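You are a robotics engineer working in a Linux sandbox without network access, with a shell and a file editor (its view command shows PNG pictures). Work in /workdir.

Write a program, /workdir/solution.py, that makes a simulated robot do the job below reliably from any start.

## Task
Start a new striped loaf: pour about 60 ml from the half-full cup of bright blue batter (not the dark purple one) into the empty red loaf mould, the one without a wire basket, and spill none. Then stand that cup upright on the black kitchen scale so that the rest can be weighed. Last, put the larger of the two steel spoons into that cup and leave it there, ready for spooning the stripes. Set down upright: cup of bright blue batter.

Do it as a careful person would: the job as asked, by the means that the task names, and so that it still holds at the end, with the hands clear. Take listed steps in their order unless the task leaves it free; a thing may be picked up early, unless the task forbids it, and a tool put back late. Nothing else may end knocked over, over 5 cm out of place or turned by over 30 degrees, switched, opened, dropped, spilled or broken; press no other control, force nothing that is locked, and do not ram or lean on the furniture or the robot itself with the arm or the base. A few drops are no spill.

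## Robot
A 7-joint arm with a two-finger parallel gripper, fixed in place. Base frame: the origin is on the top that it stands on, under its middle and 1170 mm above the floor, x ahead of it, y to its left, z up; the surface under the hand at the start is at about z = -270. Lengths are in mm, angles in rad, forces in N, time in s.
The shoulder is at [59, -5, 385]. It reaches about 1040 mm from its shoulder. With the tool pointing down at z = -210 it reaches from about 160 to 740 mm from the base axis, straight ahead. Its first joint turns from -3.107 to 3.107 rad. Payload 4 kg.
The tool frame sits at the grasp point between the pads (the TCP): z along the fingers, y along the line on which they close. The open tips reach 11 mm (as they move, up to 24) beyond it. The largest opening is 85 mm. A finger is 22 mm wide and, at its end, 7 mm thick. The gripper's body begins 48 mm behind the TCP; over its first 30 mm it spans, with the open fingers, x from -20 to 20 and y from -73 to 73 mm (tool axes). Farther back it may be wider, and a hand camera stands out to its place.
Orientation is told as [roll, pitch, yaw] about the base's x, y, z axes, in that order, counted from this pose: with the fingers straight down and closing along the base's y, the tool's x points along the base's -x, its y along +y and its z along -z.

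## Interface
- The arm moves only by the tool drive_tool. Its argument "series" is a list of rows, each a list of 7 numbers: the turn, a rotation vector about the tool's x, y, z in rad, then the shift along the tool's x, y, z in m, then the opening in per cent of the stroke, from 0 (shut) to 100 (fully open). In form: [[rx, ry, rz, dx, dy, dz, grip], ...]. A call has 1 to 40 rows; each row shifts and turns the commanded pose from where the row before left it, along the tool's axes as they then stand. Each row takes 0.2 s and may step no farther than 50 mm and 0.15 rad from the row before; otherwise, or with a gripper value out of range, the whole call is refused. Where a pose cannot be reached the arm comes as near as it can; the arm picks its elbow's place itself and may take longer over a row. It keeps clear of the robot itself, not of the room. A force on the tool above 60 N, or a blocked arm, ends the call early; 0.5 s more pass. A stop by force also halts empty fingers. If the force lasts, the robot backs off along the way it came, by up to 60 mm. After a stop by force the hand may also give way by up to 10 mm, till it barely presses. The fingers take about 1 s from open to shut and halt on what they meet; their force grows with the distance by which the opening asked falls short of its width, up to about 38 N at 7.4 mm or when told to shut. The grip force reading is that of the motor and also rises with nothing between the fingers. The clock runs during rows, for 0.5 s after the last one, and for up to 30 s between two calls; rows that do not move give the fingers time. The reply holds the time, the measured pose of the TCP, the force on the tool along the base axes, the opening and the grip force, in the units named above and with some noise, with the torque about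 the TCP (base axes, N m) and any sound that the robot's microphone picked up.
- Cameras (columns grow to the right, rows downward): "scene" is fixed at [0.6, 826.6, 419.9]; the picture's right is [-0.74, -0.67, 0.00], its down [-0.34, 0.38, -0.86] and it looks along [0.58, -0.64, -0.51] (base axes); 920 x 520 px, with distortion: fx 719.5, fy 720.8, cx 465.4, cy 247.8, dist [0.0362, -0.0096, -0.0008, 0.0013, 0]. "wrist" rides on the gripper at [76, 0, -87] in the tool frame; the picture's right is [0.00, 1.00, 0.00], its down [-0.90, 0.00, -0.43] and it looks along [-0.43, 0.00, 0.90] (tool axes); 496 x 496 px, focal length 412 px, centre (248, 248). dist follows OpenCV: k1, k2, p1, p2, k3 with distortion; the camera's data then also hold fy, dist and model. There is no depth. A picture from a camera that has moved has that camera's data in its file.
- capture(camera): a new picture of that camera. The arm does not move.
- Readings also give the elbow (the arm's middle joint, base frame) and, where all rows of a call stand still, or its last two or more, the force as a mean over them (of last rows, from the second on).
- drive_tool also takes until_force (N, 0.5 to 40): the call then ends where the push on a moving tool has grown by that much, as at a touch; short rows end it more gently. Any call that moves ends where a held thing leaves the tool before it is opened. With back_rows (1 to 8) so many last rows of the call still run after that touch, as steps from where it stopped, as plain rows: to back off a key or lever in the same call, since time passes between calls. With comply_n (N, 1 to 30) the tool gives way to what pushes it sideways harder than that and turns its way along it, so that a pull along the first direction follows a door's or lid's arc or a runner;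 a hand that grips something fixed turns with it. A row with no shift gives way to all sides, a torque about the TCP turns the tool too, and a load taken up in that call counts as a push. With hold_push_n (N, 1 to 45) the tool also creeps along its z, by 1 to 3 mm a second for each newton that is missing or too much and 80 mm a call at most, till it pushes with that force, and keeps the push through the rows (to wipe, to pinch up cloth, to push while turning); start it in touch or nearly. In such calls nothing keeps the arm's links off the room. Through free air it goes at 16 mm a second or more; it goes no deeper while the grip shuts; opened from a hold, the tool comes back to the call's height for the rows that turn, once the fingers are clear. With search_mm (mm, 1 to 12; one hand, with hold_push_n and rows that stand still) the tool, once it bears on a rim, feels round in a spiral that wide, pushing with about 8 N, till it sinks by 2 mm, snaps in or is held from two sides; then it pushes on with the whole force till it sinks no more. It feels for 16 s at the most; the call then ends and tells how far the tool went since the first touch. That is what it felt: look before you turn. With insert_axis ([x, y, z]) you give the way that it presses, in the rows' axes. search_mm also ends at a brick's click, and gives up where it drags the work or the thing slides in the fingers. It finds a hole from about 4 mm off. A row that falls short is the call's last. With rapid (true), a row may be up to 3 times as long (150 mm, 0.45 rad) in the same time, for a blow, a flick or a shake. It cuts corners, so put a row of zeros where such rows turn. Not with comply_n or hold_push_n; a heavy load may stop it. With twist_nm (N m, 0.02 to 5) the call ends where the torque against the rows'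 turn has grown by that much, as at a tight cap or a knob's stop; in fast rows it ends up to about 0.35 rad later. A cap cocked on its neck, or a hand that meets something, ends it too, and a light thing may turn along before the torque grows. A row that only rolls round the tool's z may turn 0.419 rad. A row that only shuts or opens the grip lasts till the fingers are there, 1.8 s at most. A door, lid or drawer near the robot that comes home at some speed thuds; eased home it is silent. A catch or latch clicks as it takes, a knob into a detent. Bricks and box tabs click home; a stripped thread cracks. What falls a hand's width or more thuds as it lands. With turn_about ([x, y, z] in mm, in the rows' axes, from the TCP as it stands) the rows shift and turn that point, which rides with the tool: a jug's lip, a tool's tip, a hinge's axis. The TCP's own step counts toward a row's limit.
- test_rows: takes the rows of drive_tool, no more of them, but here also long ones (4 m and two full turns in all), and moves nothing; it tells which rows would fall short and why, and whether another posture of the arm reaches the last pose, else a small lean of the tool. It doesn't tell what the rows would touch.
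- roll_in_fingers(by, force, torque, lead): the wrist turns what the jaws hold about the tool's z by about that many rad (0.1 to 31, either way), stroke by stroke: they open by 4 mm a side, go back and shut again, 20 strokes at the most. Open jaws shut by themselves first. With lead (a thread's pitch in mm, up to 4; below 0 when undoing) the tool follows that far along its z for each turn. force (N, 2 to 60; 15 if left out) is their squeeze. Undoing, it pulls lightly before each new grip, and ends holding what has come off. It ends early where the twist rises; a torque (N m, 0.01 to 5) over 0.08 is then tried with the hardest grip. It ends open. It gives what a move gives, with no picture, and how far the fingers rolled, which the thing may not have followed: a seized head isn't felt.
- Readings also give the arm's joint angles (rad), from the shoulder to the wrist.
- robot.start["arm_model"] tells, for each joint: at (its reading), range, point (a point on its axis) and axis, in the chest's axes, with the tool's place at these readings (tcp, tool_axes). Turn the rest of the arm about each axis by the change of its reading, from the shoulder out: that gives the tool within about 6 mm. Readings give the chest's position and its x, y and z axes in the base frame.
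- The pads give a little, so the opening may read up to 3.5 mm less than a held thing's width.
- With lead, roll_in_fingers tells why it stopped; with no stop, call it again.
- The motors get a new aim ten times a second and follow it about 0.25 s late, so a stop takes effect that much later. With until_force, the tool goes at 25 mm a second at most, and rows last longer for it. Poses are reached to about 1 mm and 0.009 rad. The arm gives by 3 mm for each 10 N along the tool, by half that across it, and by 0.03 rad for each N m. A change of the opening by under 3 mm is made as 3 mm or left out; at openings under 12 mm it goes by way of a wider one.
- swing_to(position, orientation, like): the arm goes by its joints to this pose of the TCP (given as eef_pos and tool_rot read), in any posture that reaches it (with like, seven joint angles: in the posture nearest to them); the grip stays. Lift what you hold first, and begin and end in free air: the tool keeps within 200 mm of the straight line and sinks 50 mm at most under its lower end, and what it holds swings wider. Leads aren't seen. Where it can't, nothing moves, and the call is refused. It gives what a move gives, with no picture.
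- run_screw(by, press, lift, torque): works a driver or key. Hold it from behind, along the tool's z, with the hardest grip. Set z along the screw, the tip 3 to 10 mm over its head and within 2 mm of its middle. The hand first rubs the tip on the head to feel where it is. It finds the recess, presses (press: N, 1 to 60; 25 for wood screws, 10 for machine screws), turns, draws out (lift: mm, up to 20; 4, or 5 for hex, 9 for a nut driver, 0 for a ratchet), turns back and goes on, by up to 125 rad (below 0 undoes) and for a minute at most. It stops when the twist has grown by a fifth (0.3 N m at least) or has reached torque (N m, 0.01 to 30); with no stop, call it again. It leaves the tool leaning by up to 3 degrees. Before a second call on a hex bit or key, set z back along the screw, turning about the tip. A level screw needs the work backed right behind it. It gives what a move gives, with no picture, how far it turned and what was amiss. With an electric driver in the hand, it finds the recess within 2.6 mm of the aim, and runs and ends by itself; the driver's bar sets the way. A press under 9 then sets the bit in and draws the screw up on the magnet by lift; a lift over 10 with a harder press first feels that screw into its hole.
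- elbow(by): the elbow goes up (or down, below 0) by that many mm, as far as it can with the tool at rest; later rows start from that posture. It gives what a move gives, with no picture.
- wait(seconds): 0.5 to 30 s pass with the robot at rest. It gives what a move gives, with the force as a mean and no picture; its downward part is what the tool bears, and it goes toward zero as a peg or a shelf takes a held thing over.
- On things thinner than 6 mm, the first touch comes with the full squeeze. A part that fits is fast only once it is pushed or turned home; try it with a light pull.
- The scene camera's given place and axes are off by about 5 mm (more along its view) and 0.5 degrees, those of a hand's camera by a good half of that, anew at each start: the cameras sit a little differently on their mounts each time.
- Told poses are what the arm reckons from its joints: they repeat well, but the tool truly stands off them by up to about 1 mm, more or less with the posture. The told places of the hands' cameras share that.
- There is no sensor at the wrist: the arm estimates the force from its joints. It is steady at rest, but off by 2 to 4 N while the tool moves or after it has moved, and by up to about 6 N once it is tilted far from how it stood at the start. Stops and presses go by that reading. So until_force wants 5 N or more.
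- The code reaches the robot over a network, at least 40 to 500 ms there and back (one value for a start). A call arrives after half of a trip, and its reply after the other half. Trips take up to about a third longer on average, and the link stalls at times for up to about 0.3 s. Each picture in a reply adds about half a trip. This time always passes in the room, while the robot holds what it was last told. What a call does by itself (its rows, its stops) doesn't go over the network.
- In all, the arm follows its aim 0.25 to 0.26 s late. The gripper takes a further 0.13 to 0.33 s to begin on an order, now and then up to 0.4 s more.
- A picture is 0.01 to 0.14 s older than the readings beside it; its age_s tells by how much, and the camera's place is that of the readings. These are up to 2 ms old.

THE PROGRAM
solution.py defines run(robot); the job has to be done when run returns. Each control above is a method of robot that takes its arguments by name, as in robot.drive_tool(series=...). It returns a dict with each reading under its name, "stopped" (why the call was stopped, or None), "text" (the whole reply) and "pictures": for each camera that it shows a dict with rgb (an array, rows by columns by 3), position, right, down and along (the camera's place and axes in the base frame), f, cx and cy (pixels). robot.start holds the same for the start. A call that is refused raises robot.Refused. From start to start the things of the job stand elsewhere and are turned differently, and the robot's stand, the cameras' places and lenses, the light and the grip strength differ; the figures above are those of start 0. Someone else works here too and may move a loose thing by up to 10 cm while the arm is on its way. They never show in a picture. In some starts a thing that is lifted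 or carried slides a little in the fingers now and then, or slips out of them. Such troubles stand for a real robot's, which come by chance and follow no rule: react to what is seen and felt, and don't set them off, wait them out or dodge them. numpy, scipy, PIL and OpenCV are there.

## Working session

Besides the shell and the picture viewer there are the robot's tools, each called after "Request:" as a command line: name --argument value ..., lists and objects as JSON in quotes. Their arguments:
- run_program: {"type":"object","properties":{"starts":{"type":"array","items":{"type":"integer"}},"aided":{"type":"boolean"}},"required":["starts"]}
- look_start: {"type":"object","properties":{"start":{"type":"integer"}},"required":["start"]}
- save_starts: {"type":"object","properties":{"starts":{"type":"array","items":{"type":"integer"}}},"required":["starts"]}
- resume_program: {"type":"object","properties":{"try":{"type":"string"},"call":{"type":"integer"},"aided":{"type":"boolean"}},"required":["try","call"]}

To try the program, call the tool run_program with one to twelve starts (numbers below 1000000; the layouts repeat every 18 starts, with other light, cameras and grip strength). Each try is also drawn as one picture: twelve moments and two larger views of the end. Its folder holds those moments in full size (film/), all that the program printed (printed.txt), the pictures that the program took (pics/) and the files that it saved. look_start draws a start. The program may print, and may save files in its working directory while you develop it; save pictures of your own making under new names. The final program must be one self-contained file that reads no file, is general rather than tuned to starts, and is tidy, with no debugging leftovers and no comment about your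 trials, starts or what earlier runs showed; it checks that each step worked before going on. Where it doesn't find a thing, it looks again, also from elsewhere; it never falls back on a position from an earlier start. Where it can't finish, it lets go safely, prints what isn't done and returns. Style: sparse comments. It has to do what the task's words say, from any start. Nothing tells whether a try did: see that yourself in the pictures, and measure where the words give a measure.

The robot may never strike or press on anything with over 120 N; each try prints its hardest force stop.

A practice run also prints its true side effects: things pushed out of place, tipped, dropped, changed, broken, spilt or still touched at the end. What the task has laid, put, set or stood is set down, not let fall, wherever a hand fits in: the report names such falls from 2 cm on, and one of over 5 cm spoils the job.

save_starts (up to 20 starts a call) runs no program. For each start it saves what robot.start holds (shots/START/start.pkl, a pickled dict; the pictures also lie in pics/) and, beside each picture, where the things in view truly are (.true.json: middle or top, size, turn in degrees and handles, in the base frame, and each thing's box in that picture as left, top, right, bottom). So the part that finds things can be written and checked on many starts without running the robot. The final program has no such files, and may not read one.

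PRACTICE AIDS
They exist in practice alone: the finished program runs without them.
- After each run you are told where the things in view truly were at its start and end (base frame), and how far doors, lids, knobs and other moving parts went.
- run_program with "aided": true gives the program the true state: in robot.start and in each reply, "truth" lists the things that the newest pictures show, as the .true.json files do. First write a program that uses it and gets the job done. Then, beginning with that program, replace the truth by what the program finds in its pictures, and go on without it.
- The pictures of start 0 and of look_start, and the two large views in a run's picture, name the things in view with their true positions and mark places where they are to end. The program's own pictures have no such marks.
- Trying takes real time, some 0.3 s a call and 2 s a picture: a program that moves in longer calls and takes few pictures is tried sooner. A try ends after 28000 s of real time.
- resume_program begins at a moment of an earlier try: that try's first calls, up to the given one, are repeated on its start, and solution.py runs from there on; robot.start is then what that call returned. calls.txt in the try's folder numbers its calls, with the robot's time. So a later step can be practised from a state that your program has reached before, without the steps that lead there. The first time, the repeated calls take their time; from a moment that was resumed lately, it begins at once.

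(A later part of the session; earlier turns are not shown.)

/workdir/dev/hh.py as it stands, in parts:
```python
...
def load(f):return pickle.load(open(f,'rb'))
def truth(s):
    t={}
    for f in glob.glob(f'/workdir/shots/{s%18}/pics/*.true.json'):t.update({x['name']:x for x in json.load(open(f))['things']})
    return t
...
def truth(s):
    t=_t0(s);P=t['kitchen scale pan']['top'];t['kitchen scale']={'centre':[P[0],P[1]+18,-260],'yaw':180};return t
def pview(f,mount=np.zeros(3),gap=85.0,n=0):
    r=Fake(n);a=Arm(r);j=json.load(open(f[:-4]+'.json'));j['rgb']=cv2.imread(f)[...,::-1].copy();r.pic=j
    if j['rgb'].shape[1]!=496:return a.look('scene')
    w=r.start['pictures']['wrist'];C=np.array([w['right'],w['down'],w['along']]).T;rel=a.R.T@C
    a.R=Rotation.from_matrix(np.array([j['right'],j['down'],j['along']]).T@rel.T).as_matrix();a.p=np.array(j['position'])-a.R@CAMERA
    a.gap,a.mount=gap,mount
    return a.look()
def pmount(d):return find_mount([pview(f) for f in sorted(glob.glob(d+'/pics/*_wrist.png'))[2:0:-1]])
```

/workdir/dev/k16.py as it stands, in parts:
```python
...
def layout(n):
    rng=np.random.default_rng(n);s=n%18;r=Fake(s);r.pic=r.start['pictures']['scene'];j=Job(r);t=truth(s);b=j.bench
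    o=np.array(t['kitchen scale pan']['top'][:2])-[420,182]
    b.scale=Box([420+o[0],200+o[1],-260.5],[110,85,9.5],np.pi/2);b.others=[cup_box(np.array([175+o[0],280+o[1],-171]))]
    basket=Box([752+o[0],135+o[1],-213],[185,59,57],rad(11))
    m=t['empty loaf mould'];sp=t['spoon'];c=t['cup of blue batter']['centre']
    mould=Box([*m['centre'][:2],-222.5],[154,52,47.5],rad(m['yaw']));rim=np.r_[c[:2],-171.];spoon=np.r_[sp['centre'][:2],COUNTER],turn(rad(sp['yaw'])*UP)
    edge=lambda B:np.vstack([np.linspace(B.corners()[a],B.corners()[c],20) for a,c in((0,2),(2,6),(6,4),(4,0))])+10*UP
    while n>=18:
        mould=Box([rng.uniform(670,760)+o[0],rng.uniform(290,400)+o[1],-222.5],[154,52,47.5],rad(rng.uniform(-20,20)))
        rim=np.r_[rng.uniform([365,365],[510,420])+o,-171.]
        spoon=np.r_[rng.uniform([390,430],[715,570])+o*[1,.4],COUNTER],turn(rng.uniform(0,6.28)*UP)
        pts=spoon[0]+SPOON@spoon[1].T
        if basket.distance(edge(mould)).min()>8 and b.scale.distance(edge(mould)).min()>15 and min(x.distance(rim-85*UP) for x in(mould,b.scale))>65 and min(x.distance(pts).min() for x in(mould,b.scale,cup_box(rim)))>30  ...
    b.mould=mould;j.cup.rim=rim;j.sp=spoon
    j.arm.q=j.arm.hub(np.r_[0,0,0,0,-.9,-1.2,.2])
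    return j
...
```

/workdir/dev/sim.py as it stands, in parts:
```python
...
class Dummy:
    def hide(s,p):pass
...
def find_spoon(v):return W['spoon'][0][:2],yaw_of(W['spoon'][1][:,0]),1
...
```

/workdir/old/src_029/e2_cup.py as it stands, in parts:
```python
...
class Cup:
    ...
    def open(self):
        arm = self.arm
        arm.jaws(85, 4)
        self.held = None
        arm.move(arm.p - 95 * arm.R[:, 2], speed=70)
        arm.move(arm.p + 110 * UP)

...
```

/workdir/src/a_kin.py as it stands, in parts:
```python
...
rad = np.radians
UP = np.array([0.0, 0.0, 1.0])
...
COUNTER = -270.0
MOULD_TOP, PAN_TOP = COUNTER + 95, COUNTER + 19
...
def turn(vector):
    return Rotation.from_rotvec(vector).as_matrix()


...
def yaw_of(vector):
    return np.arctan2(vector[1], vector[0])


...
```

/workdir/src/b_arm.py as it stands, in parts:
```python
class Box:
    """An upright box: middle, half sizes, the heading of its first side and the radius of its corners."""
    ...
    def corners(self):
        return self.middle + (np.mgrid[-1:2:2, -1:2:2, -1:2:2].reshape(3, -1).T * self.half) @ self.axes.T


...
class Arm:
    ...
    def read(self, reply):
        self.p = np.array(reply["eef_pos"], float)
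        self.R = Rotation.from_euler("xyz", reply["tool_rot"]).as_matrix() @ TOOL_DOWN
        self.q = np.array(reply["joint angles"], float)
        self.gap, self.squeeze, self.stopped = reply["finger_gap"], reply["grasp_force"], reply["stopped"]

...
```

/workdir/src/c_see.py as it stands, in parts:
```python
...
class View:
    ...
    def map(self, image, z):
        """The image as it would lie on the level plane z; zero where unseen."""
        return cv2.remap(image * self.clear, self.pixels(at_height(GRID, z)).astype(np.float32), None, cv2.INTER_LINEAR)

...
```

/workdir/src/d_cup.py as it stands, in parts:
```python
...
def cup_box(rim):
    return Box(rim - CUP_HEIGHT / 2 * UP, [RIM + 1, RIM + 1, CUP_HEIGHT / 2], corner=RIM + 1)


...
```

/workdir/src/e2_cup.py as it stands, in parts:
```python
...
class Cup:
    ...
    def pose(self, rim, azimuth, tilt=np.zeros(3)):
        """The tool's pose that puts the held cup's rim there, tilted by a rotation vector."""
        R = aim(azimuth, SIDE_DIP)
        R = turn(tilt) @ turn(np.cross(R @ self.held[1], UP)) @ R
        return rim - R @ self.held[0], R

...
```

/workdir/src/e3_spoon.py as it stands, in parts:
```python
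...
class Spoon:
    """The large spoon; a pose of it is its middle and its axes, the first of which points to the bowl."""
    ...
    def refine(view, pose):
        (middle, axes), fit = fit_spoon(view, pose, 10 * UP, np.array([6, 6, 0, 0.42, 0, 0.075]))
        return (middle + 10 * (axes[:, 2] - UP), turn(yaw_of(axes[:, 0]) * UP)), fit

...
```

```bash
cd /workdir; d=runs/061_start900192; ls $d $d/pics | head -100; cat $d/log.txt; tail -40 $d/calls.txt | cut -c1-200; cat src/d_spoon.py
```

```text
runs/061_start900192:
calls.txt
film
film.png
log.txt
pics
printed.txt
solution.py

runs/061_start900192/pics:
000_scene.json
000_scene.png
000_wrist.json
000_wrist.png
001_scene.json
001_scene.png
002_wrist.json
002_wrist.png
007_wrist.json
007_wrist.png
011_wrist.json
011_wrist.png
014_wrist.json
014_wrist.png
018_wrist.json
018_wrist.png
020_wrist.json
020_wrist.png
022_wrist.json
022_wrist.png
030_wrist.json
030_wrist.png
032_wrist.json
032_wrist.png
035_wrist.json
035_wrist.png
038_wrist.json
038_wrist.png
041_wrist.json
041_wrist.png
058_scene.json
058_scene.png
059_wrist.json
059_wrist.png
062_wrist.json
062_wrist.png
068_wrist.json
068_wrist.png
078_scene.json
078_scene.png
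084_wrist.json
084_wrist.png
095_scene.json
095_scene.png
097_wrist.json
097_wrist.png
106_wrist.json
106_wrist.png
109_wrist.json
109_wrist.png
111_wrist.json
111_wrist.png
120_wrist.json
120_wrist.png
126_wrist.json
126_wrist.png
129_wrist.json
129_wrist.png
132_wrist.json
132_wrist.png
134_wrist.json
134_wrist.png
138_wrist.json
138_wrist.png
141_wrist.json
141_wrist.png
144_wrist.json
144_wrist.png
146_wrist.json
146_wrist.png
150_wrist.json
150_wrist.png
152_wrist.json
152_wrist.png
154_wrist.json
154_wrist.png
approach -23 100 [-1.48 -1.65 -2.99  1.13 -2.23 -1.26  0.41]
refused _run_module_as_main/_run_code/pour/take/go/swing [-1.48 -1.49 -2.86  1.3  -1.4  -0.69 -0.36]
elbow code/pour/bring_to_mould/carry [-1.48 -1.7  -2.7   1.23 -2.42 -0.92  0.49] [-1.58 -1.66 -2.88  1.24 -2.18 -1.03  0.36]
elbow code/pour/bring_to_mould/carry [-1.61 -1.72 -2.6   1.32 -2.13 -0.68  0.35] [-1.88 -1.64 -3.03  1.34 -1.63 -1.03  0.18]
elbow code/pour/bring_to_mould/carry [-1.85 -1.71 -2.62  1.32 -1.61 -0.63  0.1 ] [-2.01 -1.65 -2.89  1.32 -1.38 -0.86  0.1 ]
elbow code/pour/bring_to_mould/carry [-2.06 -1.74 -2.57  1.22 -1.21 -0.56 -0.08] [-2.28 -1.66 -2.96  1.23 -0.98 -0.85  0.11]
elbow code/pour/bring_to_mould/carry [-2.31 -1.71 -2.6   1.44 -0.12 -1.04 -0.61] [-2.58 -1.63 -2.98  1.45  0.   -1.08 -0.19]
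elbow code/pour/bring_to_mould/carry [-2.62 -1.74 -2.54  1.23  0.56 -1.3  -0.64] [-2.85 -1.66 -2.93  1.24  0.82 -1.11 -0.36]
elbow run_code/pour/pour/drain/carry [-2.64 -1.73 -2.57  1.23  0.57 -1.29 -0.6 ] [-2.9  -1.66 -3.02  1.24  0.88 -1.07 -0.3 ]
approach -52 100 [-1.71 -1.59 -2.87  1.3  -2.53 -1.2   0.4 ]
elbow ring_to_scale/bring_over/carry [-2.42 -1.66 -2.81  1.44 -0.14 -1.04 -0.36] [-2.49 -1.64 -2.9   1.45 -0.11 -1.05 -0.26]
elbow ring_to_scale/bring_over/carry [-2.09 -1.72 -2.65  1.13 -1.41 -0.62  0.16] [-2.3  -1.67 -3.04  1.15 -1.11 -0.89  0.26]
elbow ring_to_scale/bring_over/carry [-2.07 -1.67 -2.83  1.25 -1.58 -0.82  0.22] [-2.13 -1.65 -2.94  1.25 -1.48 -0.9   0.22]
elbow ring_to_scale/bring_over/carry [-1.93 -1.67 -2.76  1.31 -1.96 -0.82  0.28] [-2.08 -1.64 -3.    1.32 -1.69 -1.01  0.2 ]
elbow ring_to_scale/bring_over/carry [-1.89 -1.66 -2.83  1.37 -2.15 -0.92  0.28] [-1.94 -1.64 -2.92  1.37 -2.05 -0.99  0.23]
elbow ring_to_scale/bring_over/carry [-1.82 -1.66 -2.81  1.41 -2.45 -0.96  0.32] [-1.87 -1.64 -2.89  1.41 -2.34 -1.01  0.25]
86 160.7 s swing_to
87 160.9 s capture
88 167.7 s swing_to
89 171.1 s swing_to
90 174.0 s swing_to
91 177.2 s swing_to
92 178.8 s swing_to
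93 181.2 s drive_tool
94 181.3 s capture
95 186.2 s drive_tool
96 187.3 s drive_tool
97 189.5 s swing_to
98 191.7 s swing_to
99 191.9 s capture
100 194.6 s swing_to
101 196.8 s swing_to
102 196.9 s capture
103 201.3 s swing_to
104 201.5 s capture
105 206.8 s swing_to
106 206.9 s capture
107 212.6 s swing_to
108 215.0 s swing_to
109 215.2 s capture
110 221.1 s swing_to
111 223.8 s swing_to
112 223.9 s capture
113 228.2 s swing_to
114 228.3 s capture
115 234.1 s swing_to
116 234.3 s capture
117 239.8 s swing_to
118 241.9 s swing_to
119 242.0 s capture
120 246.5 s swing_to
121 246.7 s capture
122 252.0 s swing_to
123 252.2 s capture
124 255.2 s drive_tool
125 256.3 s drive_tool


# Half of the spoon's outline as it lies, from the handle's end to the bowl's tip: along, across, height.
SPOON = np.array([[-94.5, 0, 2], [-92.5, 4, 2], [-88, 6, 2], [-70, 6, 4], [-50, 5.2, 6.5], [-25, 4.5, 9.5],
                  [0, 3.2, 14], [22, 2.7, 15.5], [32, 3.5, 16], [36, 8.5, 15], [42, 14.3, 15], [50, 18.1, 14],
                  [62, 19.8, 14], [72, 18, 14], [82, 14.3, 14], [90, 8.5, 14], [94, 0, 13.5]])
SPOON_TIP = SPOON[-1]


def spoon_strips():
    """Points just inside, just outside and well outside the spoon's outline, every 5 mm along it."""
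    whole = np.vstack([SPOON, SPOON[-2::-1] * [1, -1, 1]])
    lengths = np.r_[0, np.linalg.norm(np.diff(whole, axis=0), axis=1).cumsum()]
    before, after = (np.column_stack([np.interp(np.arange(2, lengths[-1], 5) + shift, lengths, k) for k in whole.T])
                     for shift in (-1, 1))
    return (before + after) / 2 + unit(np.cross(UP, after - before)) * np.array([-0.7, 0.7, 2.1])[:, None, None]


def edge_scores(view, strips, origins, axes, share=0.6):
    """How well an outline, in each pose, follows edges with plain ground beyond them; this share of it should show."""
    pixels = view.pixels(origins[:, None, None] + np.einsum("nij,spj->nspi", axes, strips, optimize=True))
    inner, outer, beyond = np.moveaxis(np.stack([pick(plane, pixels) for plane in view.shades], -1), 1, 0)
    edge, clutter = (np.minimum(np.abs(other - outer).mean(-1) / 0.3, 1) for other in (inner, beyond))
    seen = pick(view.clear, pixels).min(1)
    return ((edge - 0.6 * clutter) * seen).sum(1) / np.maximum(seen.sum(1), share * strips.shape[1])


def fit_spoon(view, spoon, pivot, reach, share=0.6):
    """Refine the spoon's middle and axes, shifted along and turned about its axes as far as the reach says."""
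    strips, step = spoon_strips() - pivot, np.array([1.5, 1.0, 1.5, 0.1, 0.012, 0.012])

    def poses(changes):
        changes = np.atleast_2d(changes) * step * (np.array(reach) > 0)
        return spoon[0] + (pivot + changes[:, :3]) @ spoon[1].T, spoon[1] @ turn(changes[:, 3:])

    def cost(changes):
        # A pitch is hard to tell from a roll, so it has to earn its place.
        return 0.35 * step[4] * np.abs(changes[..., 4]) - edge_scores(view, strips, *poses(changes), share)

    grid = np.array(list(product(*(np.arange(-count, count + 1) for count in reach // step))))
    best = grid[np.concatenate([cost(part) for part in np.array_split(grid, len(grid) // 8000 + 1)]).argmin()]
    fit = minimize(lambda x: cost(x)[0], best, method="Nelder-Mead",
                   options={"initial_simplex": best + np.eye(7, 6) - 0.3, "maxfev": 250})
    (origin,), (axes,) = poses(fit.x)
    return (origin - axes @ pivot, axes), -fit.fun


def handle_score(view, rim):
    """How well a spoon's handle shows that rises from the bottom of the cup and leans on its rim."""
    strips = spoon_strips()
    strips = strips[:, strips[0, :, 0] < 20] - SPOON_TIP
    tips = at_height(np.mgrid[-28:29:2.8, -28:29:2.8].reshape(2, -1).T, -DEPTH)
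    tips = tips[np.hypot(tips[:, 0], tips[:, 1]) < 29]
    best = 0.0
    for rests in np.split((BORE - 2) * ring(UP, rad(np.arange(0, 360, 1.5))), 20):
        along = unit(tips - rests[:, None]).reshape(-1, 3)
        across = unit(np.cross(UP, along))
        axes = np.stack([along, across, np.cross(along, across)], -1)
        best = max(best, edge_scores(view, strips, rim + np.tile(tips, (len(rests), 1)), axes).max())
    return best
```

View /workdir/runs/061_start900192/film.png

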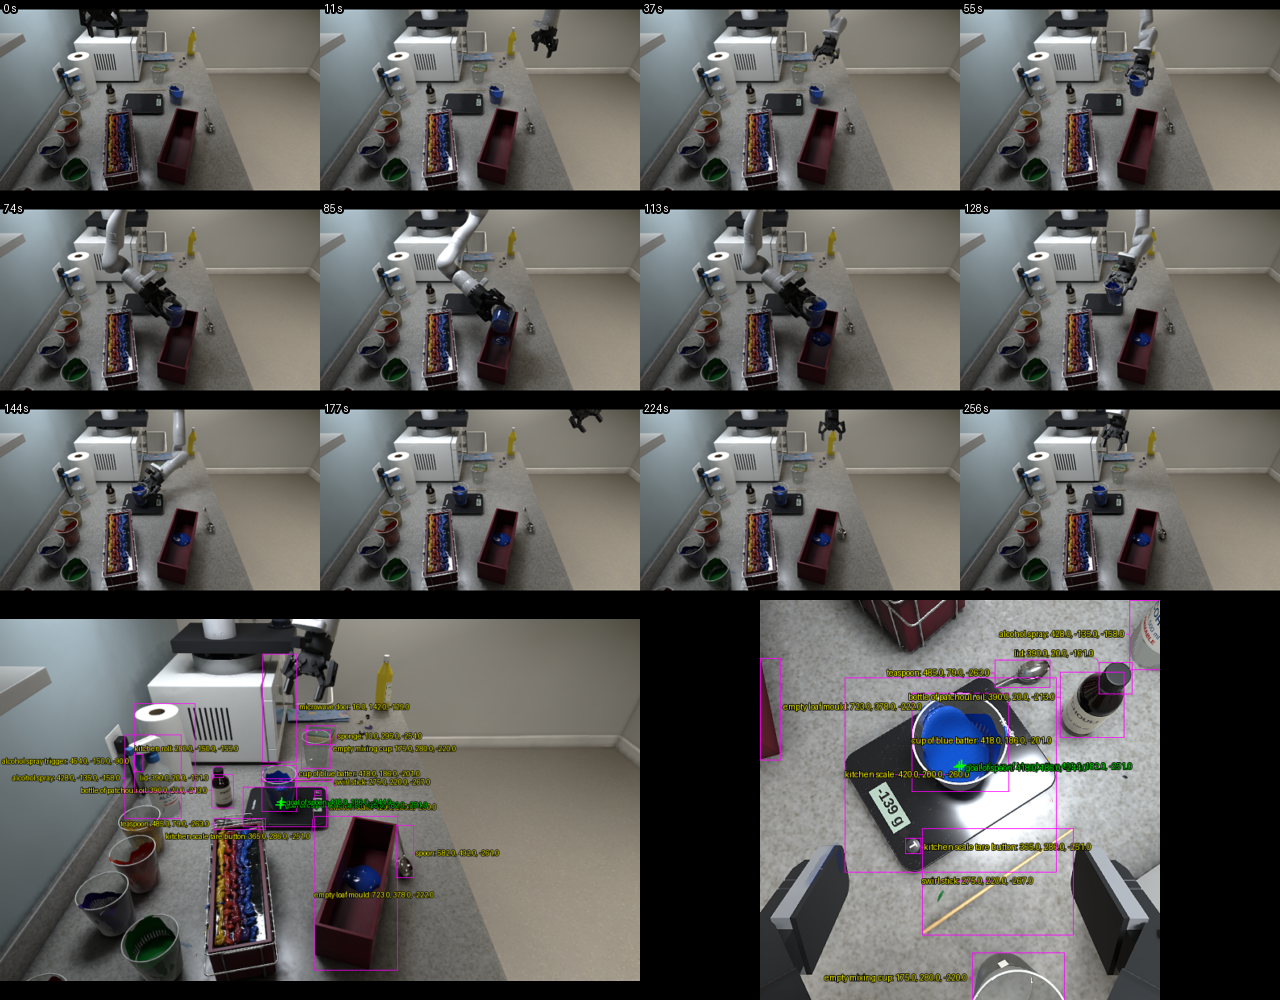

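```bash
cd /workdir; cat dev/hh.py; cat src/c_see.py; python3 - <<'E'
import cv2,glob,numpy as np
fs=[f for f in sorted(glob.glob('/workdir/runs/061_start900192/pics/*wrist.png')) if int(f.split('/')[-1][:3])>=111]
ims=[]
for f in fs:
    im=cv2.resize(cv2.imread(f),(330,330));cv2.putText(im,f.split('/')[-1][:3],(3,16),0,.6,(0,255,255),2);ims.append(im)
while len(ims)%5: ims.append(0*ims[0])
cv2.imwrite('/tmp/a.png',np.vstack([np.hstack(ims[i:i+5]) for i in range(0,len(ims),5)]))
E
```

```text
import pickle,json,glob,time,sys,os
for _f in sorted(glob.glob('/workdir/src/*.py')):exec(open(_f).read())
np.set_printoptions(precision=2,suppress=True,linewidth=170)
def note(*a):pass
def load(f):return pickle.load(open(f,'rb'))
def truth(s):
    t={}
    for f in glob.glob(f'/workdir/shots/{s%18}/pics/*.true.json'):t.update({x['name']:x for x in json.load(open(f))['things']})
    return t
def dy(a,b,m=360):return round((np.degrees(a)-b+m/2)%m-m/2,1)
class Fake:
    def __init__(s,n):s.start=load(f'/workdir/shots/{n%18}/start.pkl')
    def capture(s,camera):return {'pictures':{camera:s.pic}}
def view(f,n):
    r=Fake(n);a=Arm(r)
    if f is None:r.pic=r.start['pictures']['scene']
    else:
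        d=load(f);r.pic=d['pic'];a.p,a.R,a.q,a.gap,a.mount=d['p'],d['R'],d['q'],d['gap'],d['mount']
    return a.look('scene' if r.pic['rgb'].shape[1]!=496 else 'wrist')
_t0=truth
def truth(s):
    t=_t0(s);P=t['kitchen scale pan']['top'];t['kitchen scale']={'centre':[P[0],P[1]+18,-260],'yaw':180};return t
def pview(f,mount=np.zeros(3),gap=85.0,n=0):
    r=Fake(n);a=Arm(r);j=json.load(open(f[:-4]+'.json'));j['rgb']=cv2.imread(f)[...,::-1].copy();r.pic=j
    if j['rgb'].shape[1]!=496:return a.look('scene')
    w=r.start['pictures']['wrist'];C=np.array([w['right'],w['down'],w['along']]).T;rel=a.R.T@C
    a.R=Rotation.from_matrix(np.array([j['right'],j['down'],j['along']]).T@rel.T).as_matrix();a.p=np.array(j['position'])-a.R@CAMERA
    a.gap,a.mount=gap,mount
    return a.look()
def pmount(d):return find_mount([pview(f) for f in sorted(glob.glob(d+'/pics/*_wrist.png'))[2:0:-1]])


CELL = 2.0
GRID = np.stack(np.meshgrid(np.arange(0, 1050, CELL), np.arange(-50, 750, CELL)), -1)


def at_height(xy, z):
    return np.concatenate([xy, np.full_like(xy[..., :1], z)], -1)


def balanced(rgb):
    """The picture without its colour cast."""
    grey = rgb.mean(2)
    plain = (np.ptp(rgb, axis=2) < 0.33 * grey) & (grey > 30) & (grey < 220)
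    return np.minimum(rgb / np.median(rgb[plain] / grey[plain, None], 0), 255) if plain.any() else rgb


class View:
    """A picture with its camera; what the hand hides of it is masked."""

    def __init__(self, picture, p, R):
        self.rgb = balanced(cv2.GaussianBlur(picture["rgb"].astype(np.float32), (0, 0), 0.7))
        self.shades = cv2.split(np.log(self.rgb + 15))
        self.axes = np.array([picture["right"], picture["down"], picture["along"]], float)
        self.origin = np.array(picture["position"], float)
        self.focal = np.array([picture["f"], picture.get("fy", picture["f"])])
        self.centre = np.array([picture["cx"], picture["cy"]]) - 0.5
        self.dist = picture.get("dist")
        self.p, self.R = p, R
        self.clear = np.ones(self.rgb.shape[:2], np.float32)

    def pixels(self, points):
        local = (points - self.origin) @ self.axes.T
        flat = np.clip(local[..., :2] / np.maximum(local[..., 2:], 1), -3, 3)
        if self.dist is not None:
            r2 = np.minimum((flat ** 2).sum(-1, keepdims=True), 1.2)
            flat = flat * (1 + self.dist[0] * r2 + self.dist[1] * r2 ** 2)
        return self.focal * flat + self.centre

    def rays(self, pixels):
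        flat = (pixels - self.centre) / self.focal
        return np.concatenate([flat, np.ones_like(flat[..., :1])], -1) @ self.axes

    def silhouette(self, points):
        hull = cv2.convexHull(self.pixels(points).astype(np.int32))
        return cv2.fillConvexPoly(np.zeros_like(self.clear), hull, 1)

    def hide(self, points):
        self.clear *= 1 - self.silhouette(points)

    def sample(self, image, points):
        return pick(image, self.pixels(points))

    def map(self, image, z):
        """The image as it would lie on the level plane z; zero where unseen."""
        return cv2.remap(image * self.clear, self.pixels(at_height(GRID, z)).astype(np.float32), None, cv2.INTER_LINEAR)

    def redness(self):
        r, g, b = cv2.split(cv2.GaussianBlur(self.rgb, (0, 0), 1))
        return np.clip((np.minimum(r - g, 2 * (r - b)) / (r + 8) - 0.14) * 16, -1, 1)

    def blueness(self):
        r, g, b = cv2.split(self.rgb)
        return np.clip(np.minimum((b - np.maximum(r, g)) / (b + 20) - 0.25, (g - r) / (b + 20) - 0.08) * 15, -1, 1)

    def darkness(self):
        dark = np.clip((0.62 - self.rgb.mean(2) / self.counter_grey()) * 8, -1, 1)
        return np.where(self.glare() | (self.redness() > 0) | (self.blueness() > 0), -1e-3, dark).astype(np.float32)

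    def counter_grey(self):
        """Brightness of the bare counter."""
        grey = self.rgb.mean(2)
        plain = (np.ptp(self.rgb, axis=2) < 0.15 * grey) & (self.clear > 0)
        return np.percentile(grey[plain], 60) if plain.any() else 128.0

    def glare(self):
        return self.rgb.min(2) > min(1.3 * self.counter_grey(), 215)


def ring(axis, angles):
    """Unit vectors round an axis."""
    first = unit(np.cross([0.6, 0.8, 0.0], axis))
    return np.cos(angles)[:, None] * first + np.sin(angles)[:, None] * np.cross(axis, first)


def pick(image, pixels):
    return map_coordinates(image, [pixels[..., 1], pixels[..., 0]], order=1)


def find_mount(views):
    """Offset of the hand camera from its told place, from the outline of the open fingers."""
    view = views[0]
    light = np.log(np.max([v.rgb.mean(2) for v in views], 0) + 20)
    outline = np.vstack([np.linspace([6, 0, 11], [-5, 0, 11], 8), np.linspace([-11, 0, 2], [-11, 0, -16], 8)])
    free, pad = (np.vstack([outline + [0, side * y, 0] for side in (-1, 1)]) @ view.R.T + view.p for y in (42.4, 43.2))

    def contrast(offsets):
        shift = (offsets @ view.axes)[..., None, :]
        return (view.sample(light, free - shift) - view.sample(light, pad - shift)).mean(-1)

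    offsets = np.mgrid[-8:8.1:0.5, -9:9.1:0.75, -20:20.1:1].reshape(3, -1).T
    return minimize(lambda x: -contrast(x), offsets[contrast(offsets).argmax()], method="Nelder-Mead").x


def match(maps, parts, reach, yaws):
    """Place, heading and score where the parts of a shape, each on its own map, fit best."""
    x, y = np.meshgrid(*[np.arange(-(reach // CELL), reach // CELL + 1) * CELL] * 2)
    seen = np.argwhere(maps[0] != 0)
    if not len(seen):
        return GRID[0, 0], 0.0, -1.0
    window = tuple(slice(low, high + 1) for low, high in zip(seen.min(0), seen.max(0)))

    def best(yaw):
        masks = parts(x * np.cos(yaw) + y * np.sin(yaw), y * np.cos(yaw) - x * np.sin(yaw))
        scores = [cv2.filter2D(evidence[window], -1, mask.astype(np.float32), borderType=cv2.BORDER_CONSTANT)
                  for evidence, mask in zip(maps, masks)]
        score = (np.min(scores, 0) + np.mean(scores, 0)) / 4
        return GRID[window].reshape(-1, 2)[score.argmax()], yaw, float(score.max())

    fit = max(map(best, yaws), key=lambda fit: fit[2])
    if len(yaws) > 1:
        fit = max(map(best, fit[1] + (yaws[1] - yaws[0]) * np.linspace(-0.75, 0.75, 7)), key=lambda fit: fit[2])
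    return fit


def contrast_mask(inside, around):
    """Weights for the mean over one area less the mean over another."""
    return inside / inside.sum() - around / around.sum()


def outlined(distance, band):
    return contrast_mask(distance < 0, (distance >= 0) & (distance < band))


def find_mould(views):
    """The empty mould is red all over, both at the height of its rim and of its foot."""
    reds = [(view, view.redness()) for view in views]
    maps = [np.minimum(view.map(red, MOULD_TOP), view.map(red, COUNTER + 5)) for view, red in reds]
    evidence = np.clip(sum(maps), -1, 1)
    xy, yaw, score = match([evidence], lambda u, v: [outlined(np.maximum(abs(u) - 154, abs(v) - 52), 12)], 180,
                           rad(np.arange(-90, 90, 6)))
    return Box([*xy, (COUNTER + MOULD_TOP) / 2], [154, 52, (MOULD_TOP - COUNTER) / 2], yaw), score


def find_scale(views):
    """The scale is a black slab with a pale display near one end; its heading points to that end."""
    maps = []
    for view in views:
        r, g, b = cv2.split(view.rgb)
        display = np.clip(((g - (r + b) / 2) / (g + 20) - 0.05) * 30, 0, 1)
        maps.append([view.map(view.darkness(), PAN_TOP), view.map(display, PAN_TOP)])
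    dark, display = np.clip(np.sum(maps, 0), -1, 1)

    def body(u, v):
        return [outlined(np.hypot(np.maximum(abs(u) - 92, 0), np.maximum(abs(v) - 67, 0)) - 18, 12)]

    xy, yaw, score = match([dark], body, 156, rad(np.arange(0, 180, 6)))
    slab = Box([*xy, (COUNTER + PAN_TOP) / 2], [110, 85, (PAN_TOP - COUNTER) / 2], yaw)
    ahead = (GRID - xy) @ heading(yaw)[:2]
    if (display * ahead)[slab.distance(at_height(GRID, PAN_TOP - 1)) <= 0].sum() < 0:
        slab = Box(slab.middle, slab.half, yaw + np.pi)
    return slab, score


def trace(box, before, after):
    """Where a dark or red box stands now, by two pictures of the fixed camera; None unless it has left its place."""
    z = box.middle[2]
    old, new = (view.map(np.maximum(view.darkness(), view.redness()), z) for view in (before, after))
    shape = before.map(before.silhouette(Box(box.middle, box.half + 12, box.yaw).corners()), z) > 0.5
    body = (shape & (old > 0.5)).astype(np.float32)
    if (body * (new < -0.5)).sum() <= 0.04 * body.sum():
        return None

    def parts(u, v):
        cells = (box.middle[:2] + np.stack([u, v], -1) @ box.axes[:2, :2].T - GRID[0, 0]) / CELL
        return [2 * pick(body, cells) / body.sum()]

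    evidence = new * (shape | (old < 0)) * (box.distance(at_height(GRID, z)) < 170)
    xy, yaw, score = match([evidence], parts, 230, box.yaw + rad(np.arange(-18, 19, 6)))
    if score > max((body * evidence).sum() / body.sum(), 0.1) + 0.1 and np.linalg.norm(xy - box.middle[:2]) < 130:
        return Box([*xy, z], box.half, yaw)
    return None


def find_spoon(view):
    """The large spoon stands out from the bare counter by its bowl and all along its long handle."""
    size = int(32 * view.focal[0] / (view.origin[2] - COUNTER)) * 2 + 1
    ground = cv2.medianBlur(view.rgb.astype(np.uint8), min(size, 201)).astype(np.float32)
    bare = (np.ptp(ground, axis=2) < 0.3 * ground.mean(2)) & (ground.mean(2) > 0.33 * view.counter_grey())
    change = np.log((view.rgb + 10) / (ground + 10))
    tint = cv2.GaussianBlur(change[..., 0] - change[..., 2], (0, 0), 1.2)
    grey = np.log(view.rgb.mean(2) + 10)
    detail = cv2.GaussianBlur(np.abs(grey - cv2.GaussianBlur(grey, (0, 0), 2)), (0, 0), 1)
    marks = np.sqrt((change.mean(2) / 0.45) ** 2 + (tint / 0.1) ** 2 + (detail / 0.1) ** 2)
    marks = (np.clip(3 * marks - 1.7, -1, 1) * bare).astype(np.float32)

    def parts(u, v):
        bowl, beside = (np.hypot((u - 64) / 30, v / 19.5) - 1) * 22, abs(v) - (3.9 - u / 42)
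        ring, flank = (bowl > 1) & (bowl < 11), (beside > 1.5) & (beside < 10)
        return ([contrast_mask(bowl < 0, ring & side) for side in (v > 8, v < -8, u > 85)]
                + [contrast_mask(span & (beside < 0), span & flank & side)
                   for span in (abs(u + 10) < 35, abs(u + 70) < 25) for side in (v > 0, v < 0)]
                + [contrast_mask((beside < 0) & (abs(u + 82) < 12), (beside < 2) & (abs(u + 106) < 10))])

    bowl, neck, end = (view.map(marks, COUNTER + height) * (GRID[..., 1] > 150) for height in (13, 10, 4))
    return match([bowl] * 3 + [neck] * 2 + [end] * 3, parts, 120, rad(np.arange(-180, 180, 4)))
```

View /tmp/a.png

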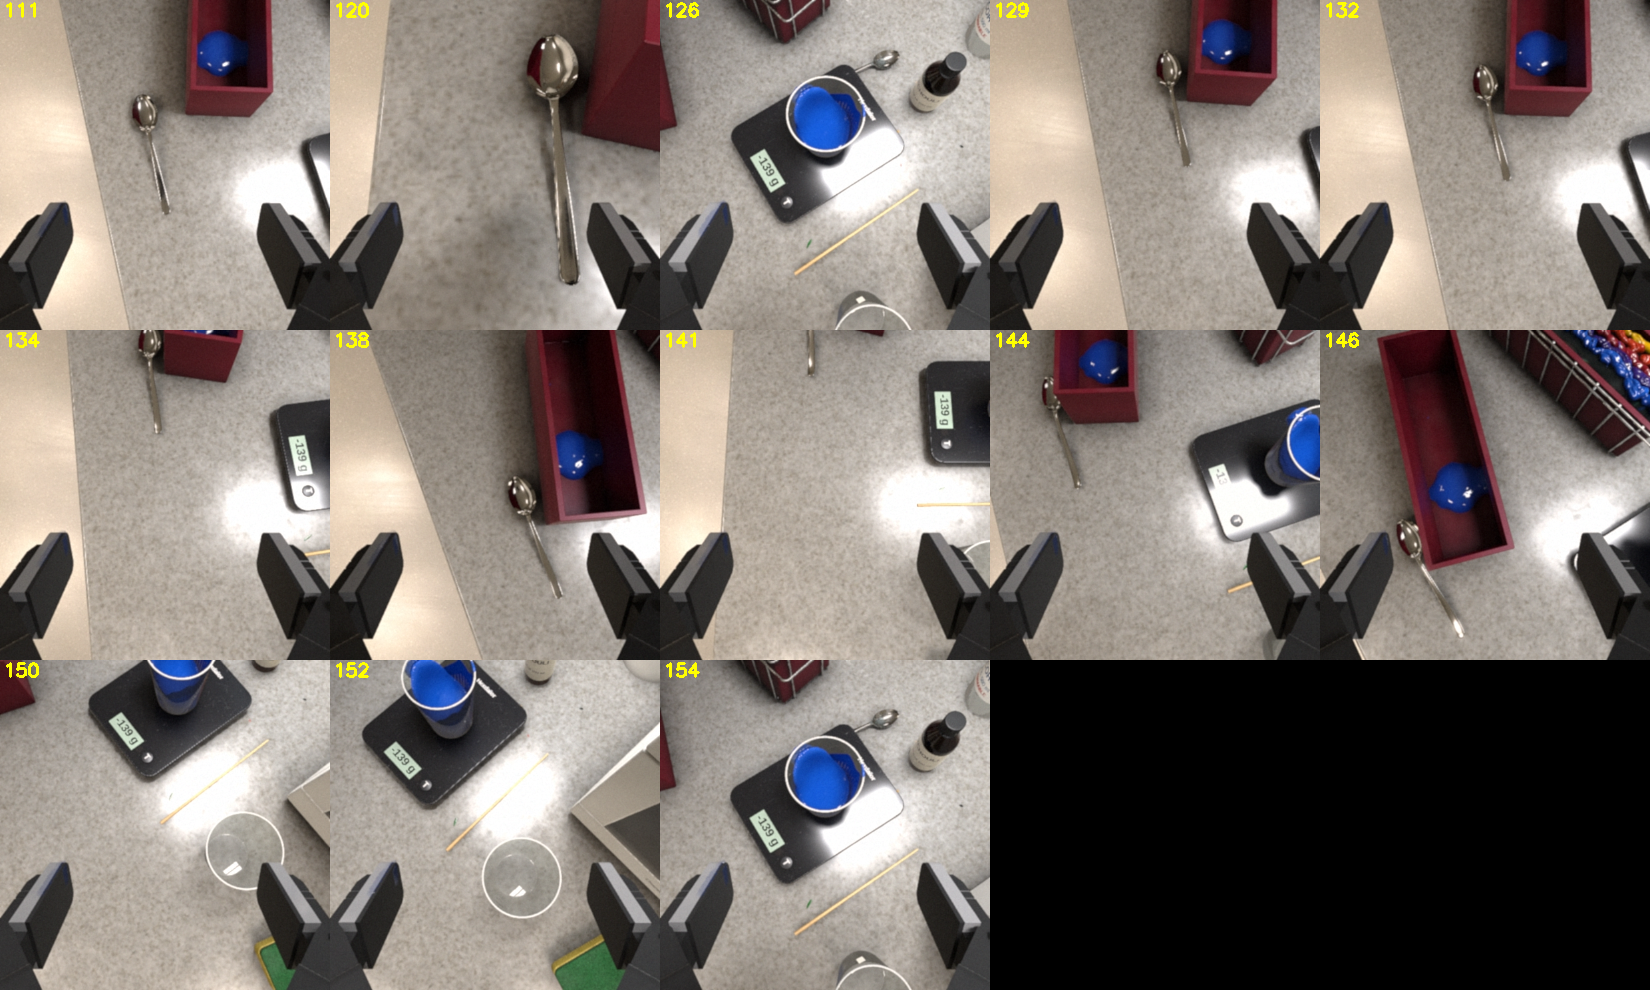

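```bash
cd /workdir; cat > /tmp/t.py <<'E'
exec(open('/workdir/dev/hh.py').read())
d='/workdir/runs/061_start900192';m=pmount(d)
mould=Box([723,378,(COUNTER+MOULD_TOP)/2],[154,52,47.5],rad(-17))
ims=[]
for n in (111,129,132,134,138,144,146):
    v=pview(f'{d}/pics/{n}_wrist.png',m);v.hide(mould.corners())
    xy,yaw,s=find_spoon(v);pose,fit=Spoon.refine(v,(np.r_[xy,COUNTER],turn(yaw*UP)))
    pose2,fit2=Spoon.refine(v,(np.r_[582,492,COUNTER],turn(rad(-3)*UP)))
    print(n,xy,round(np.degrees(yaw)),round(s,2),round(fit,2),pose[0],'true fit',round(fit2,2),pose2[0])
E
python3 /tmp/t.py; ls dev
```

```text
111 [546. 534.] -2 0.61 0.45 [ 541.16  535.72 -270.  ] true fit 0.05 [ 579.35  497.97 -270.  ]
129 [588. 492.] -1 0.46 0.37 [ 583.25  491.22 -270.  ] true fit 0.36 [ 583.42  491.22 -270.  ]
132 [586. 492.] -1 0.45 0.37 [ 583.44  491.58 -270.  ] true fit 0.36 [ 582.28  491.07 -270.  ]
134 [580. 492.] 0 0.4 0.27 [ 582.45  490.1  -270.  ] true fit 0.26 [ 586.36  488.72 -270.  ]
138 [588. 492.] 0 0.49 0.35 [ 581.72  491.04 -270.  ] true fit 0.35 [ 581.74  491.02 -270.  ]
144 [576. 492.] -173 0.43 0.16 [ 582.97  489.97 -270.  ] true fit 0.25 [ 587.84  489.48 -270.  ]
146 [584. 492.] 0 0.38 0.37 [ 584.34  489.62 -270.  ] true fit 0.37 [ 584.66  489.65 -270.  ]
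amt.py
b1.py
c1.py
c129.py
c2.py
chk.py
crop.py
disp.py
e1.py
e10.py
e11.py
e12.py
e13.py
e14.py
e15.py
e16.py
e17.py
e18.py
e19.py
e2.py
e20.py
e21.py
e22.py
e23.py
e24.py
e25.py
e26.py
e27.py
e28.py
e29.py
e3.py
e30.py
e31.py
e32.py
e33.py
e4.py
e5.py
e6.py
e7.py
e8.py
e9.py
f1.py
f2.py
f3.py
f4.py
f5.py
flip.py
fp.py
g1.py
g2.py
g3.py
h.py
hh.py
hov.pkl
hov.py
hov2.pkl
hov2.py
hov3.pkl
hov3.py
hov4.pkl
hov4.py
hov5.pkl
hov5.py
inh.py
inh2.py
ins.py
k1.py
k10.py
k11.py
k12.py
k13.py
k14.py
k15.py
k16.py
k17.py
k18.py
k19.py
k2.py
k3.py
k30.py
k31.py
k32.py
k33.py
k34.py
k35.py
k36.py
k37.py
k4.py
k5.py
k6.py
k7.py
k8.py
k9.py
kin.py
l1.py
l2.py
lib0.py
log.py
m0.png
m1.png
m1.py
m2.png
m2.py
m3.png
m3.py
m4.png
m4.py
m5.py
m6.py
m7.py
model.py
mont.py
mont2.py
p1.py
r1.py
reg.py
res.py
res2.py
s1.py
s2.py
s3.py
s4.py
s5.py
s9.py
show.py
sim.py
slide.py
sub.py
t1.py
t2.py
t3.py
t4.py
tab.py
tab2.py
table.py
td.py
tri.py
v.png
v2.png
vis0.py
w.png
w1.py
w2.py
```

```bash
cd /workdir; nproc; cat > dev/sp1.py <<'E'
exec(open('/workdir/dev/hh.py').read())
from multiprocessing import Pool
cv2.setNumThreads(1)
def one(d):
    s=int(d.split('start')[1]);out=[]
    try:
        t=truth(s);m=pmount(d)
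        M=t['empty loaf mould'];c=M.get('centre',M.get('middle'))
        mould=Box([c[0],c[1],(COUNTER+MOULD_TOP)/2],[154,52,47.5],rad(M['yaw']))
        P=np.array(t['kitchen scale pan']['top'])
        for f in sorted(glob.glob(d+'/pics/*_wrist.png'))[3:]:
            j=json.load(open(f[:-4]+'.json'))
            if not (60<j['position'][2]<140 and j['along'][2]<-0.85):continue
            v=pview(f,m);v.hide(mould.corners());v.hide(cup_box(P+[0,0,100]).corners());v.hide(cup_box(P+[-245,98,81]).corners())
            xy,yaw,sc=find_spoon(v)
            if sc>0.25:
                pose,fit=Spoon.refine(v,(np.r_[xy,COUNTER],turn(yaw*UP)))
                out.append((f,pose[0][:2],np.degrees(yaw_of(pose[1][:,0])),sc,fit))
    except Exception as e:print(d,repr(e))
    return d,out
ds=[d for k in ('037','039','044','045','046','048','059','061') for d in sorted(glob.glob(f'/workdir/runs/{k}_*'))]
with Pool(4) as p:res=p.map(one,ds,1)
pickle.dump(res,open('/tmp/sp1.pkl','wb'))
E
python3 -c "
exec(open('/workdir/dev/hh.py').read());print(truth(3)['empty loaf mould'],truth(3)['spoon'])"; time OMP_NUM_THREADS=1 python3 dev/sp1.py
```

```text
2
{'name': 'empty loaf mould', 'centre': [719.0, 382.0, -222.0], 'size': [308.0, 104.0, 95.0], 'yaw': -13.0, 'tilt': 0, 'foot_top_z': [-270.0, -175.0], 'box': [206, 205, 393, 406]} {'name': 'spoon', 'centre': [631.0, 547.0, -261.0], 'size': [189.0, 39.0, 18.0], 'yaw': 20.0, 'tilt': 0, 'foot_top_z': [-270.0, -252.0], 'handles': [[607.0, 538.0, -262.0]], 'box': [198, 402, 334, 451]}
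real	1m34.167s
user	2m58.694s
sys	0m6.215s
```

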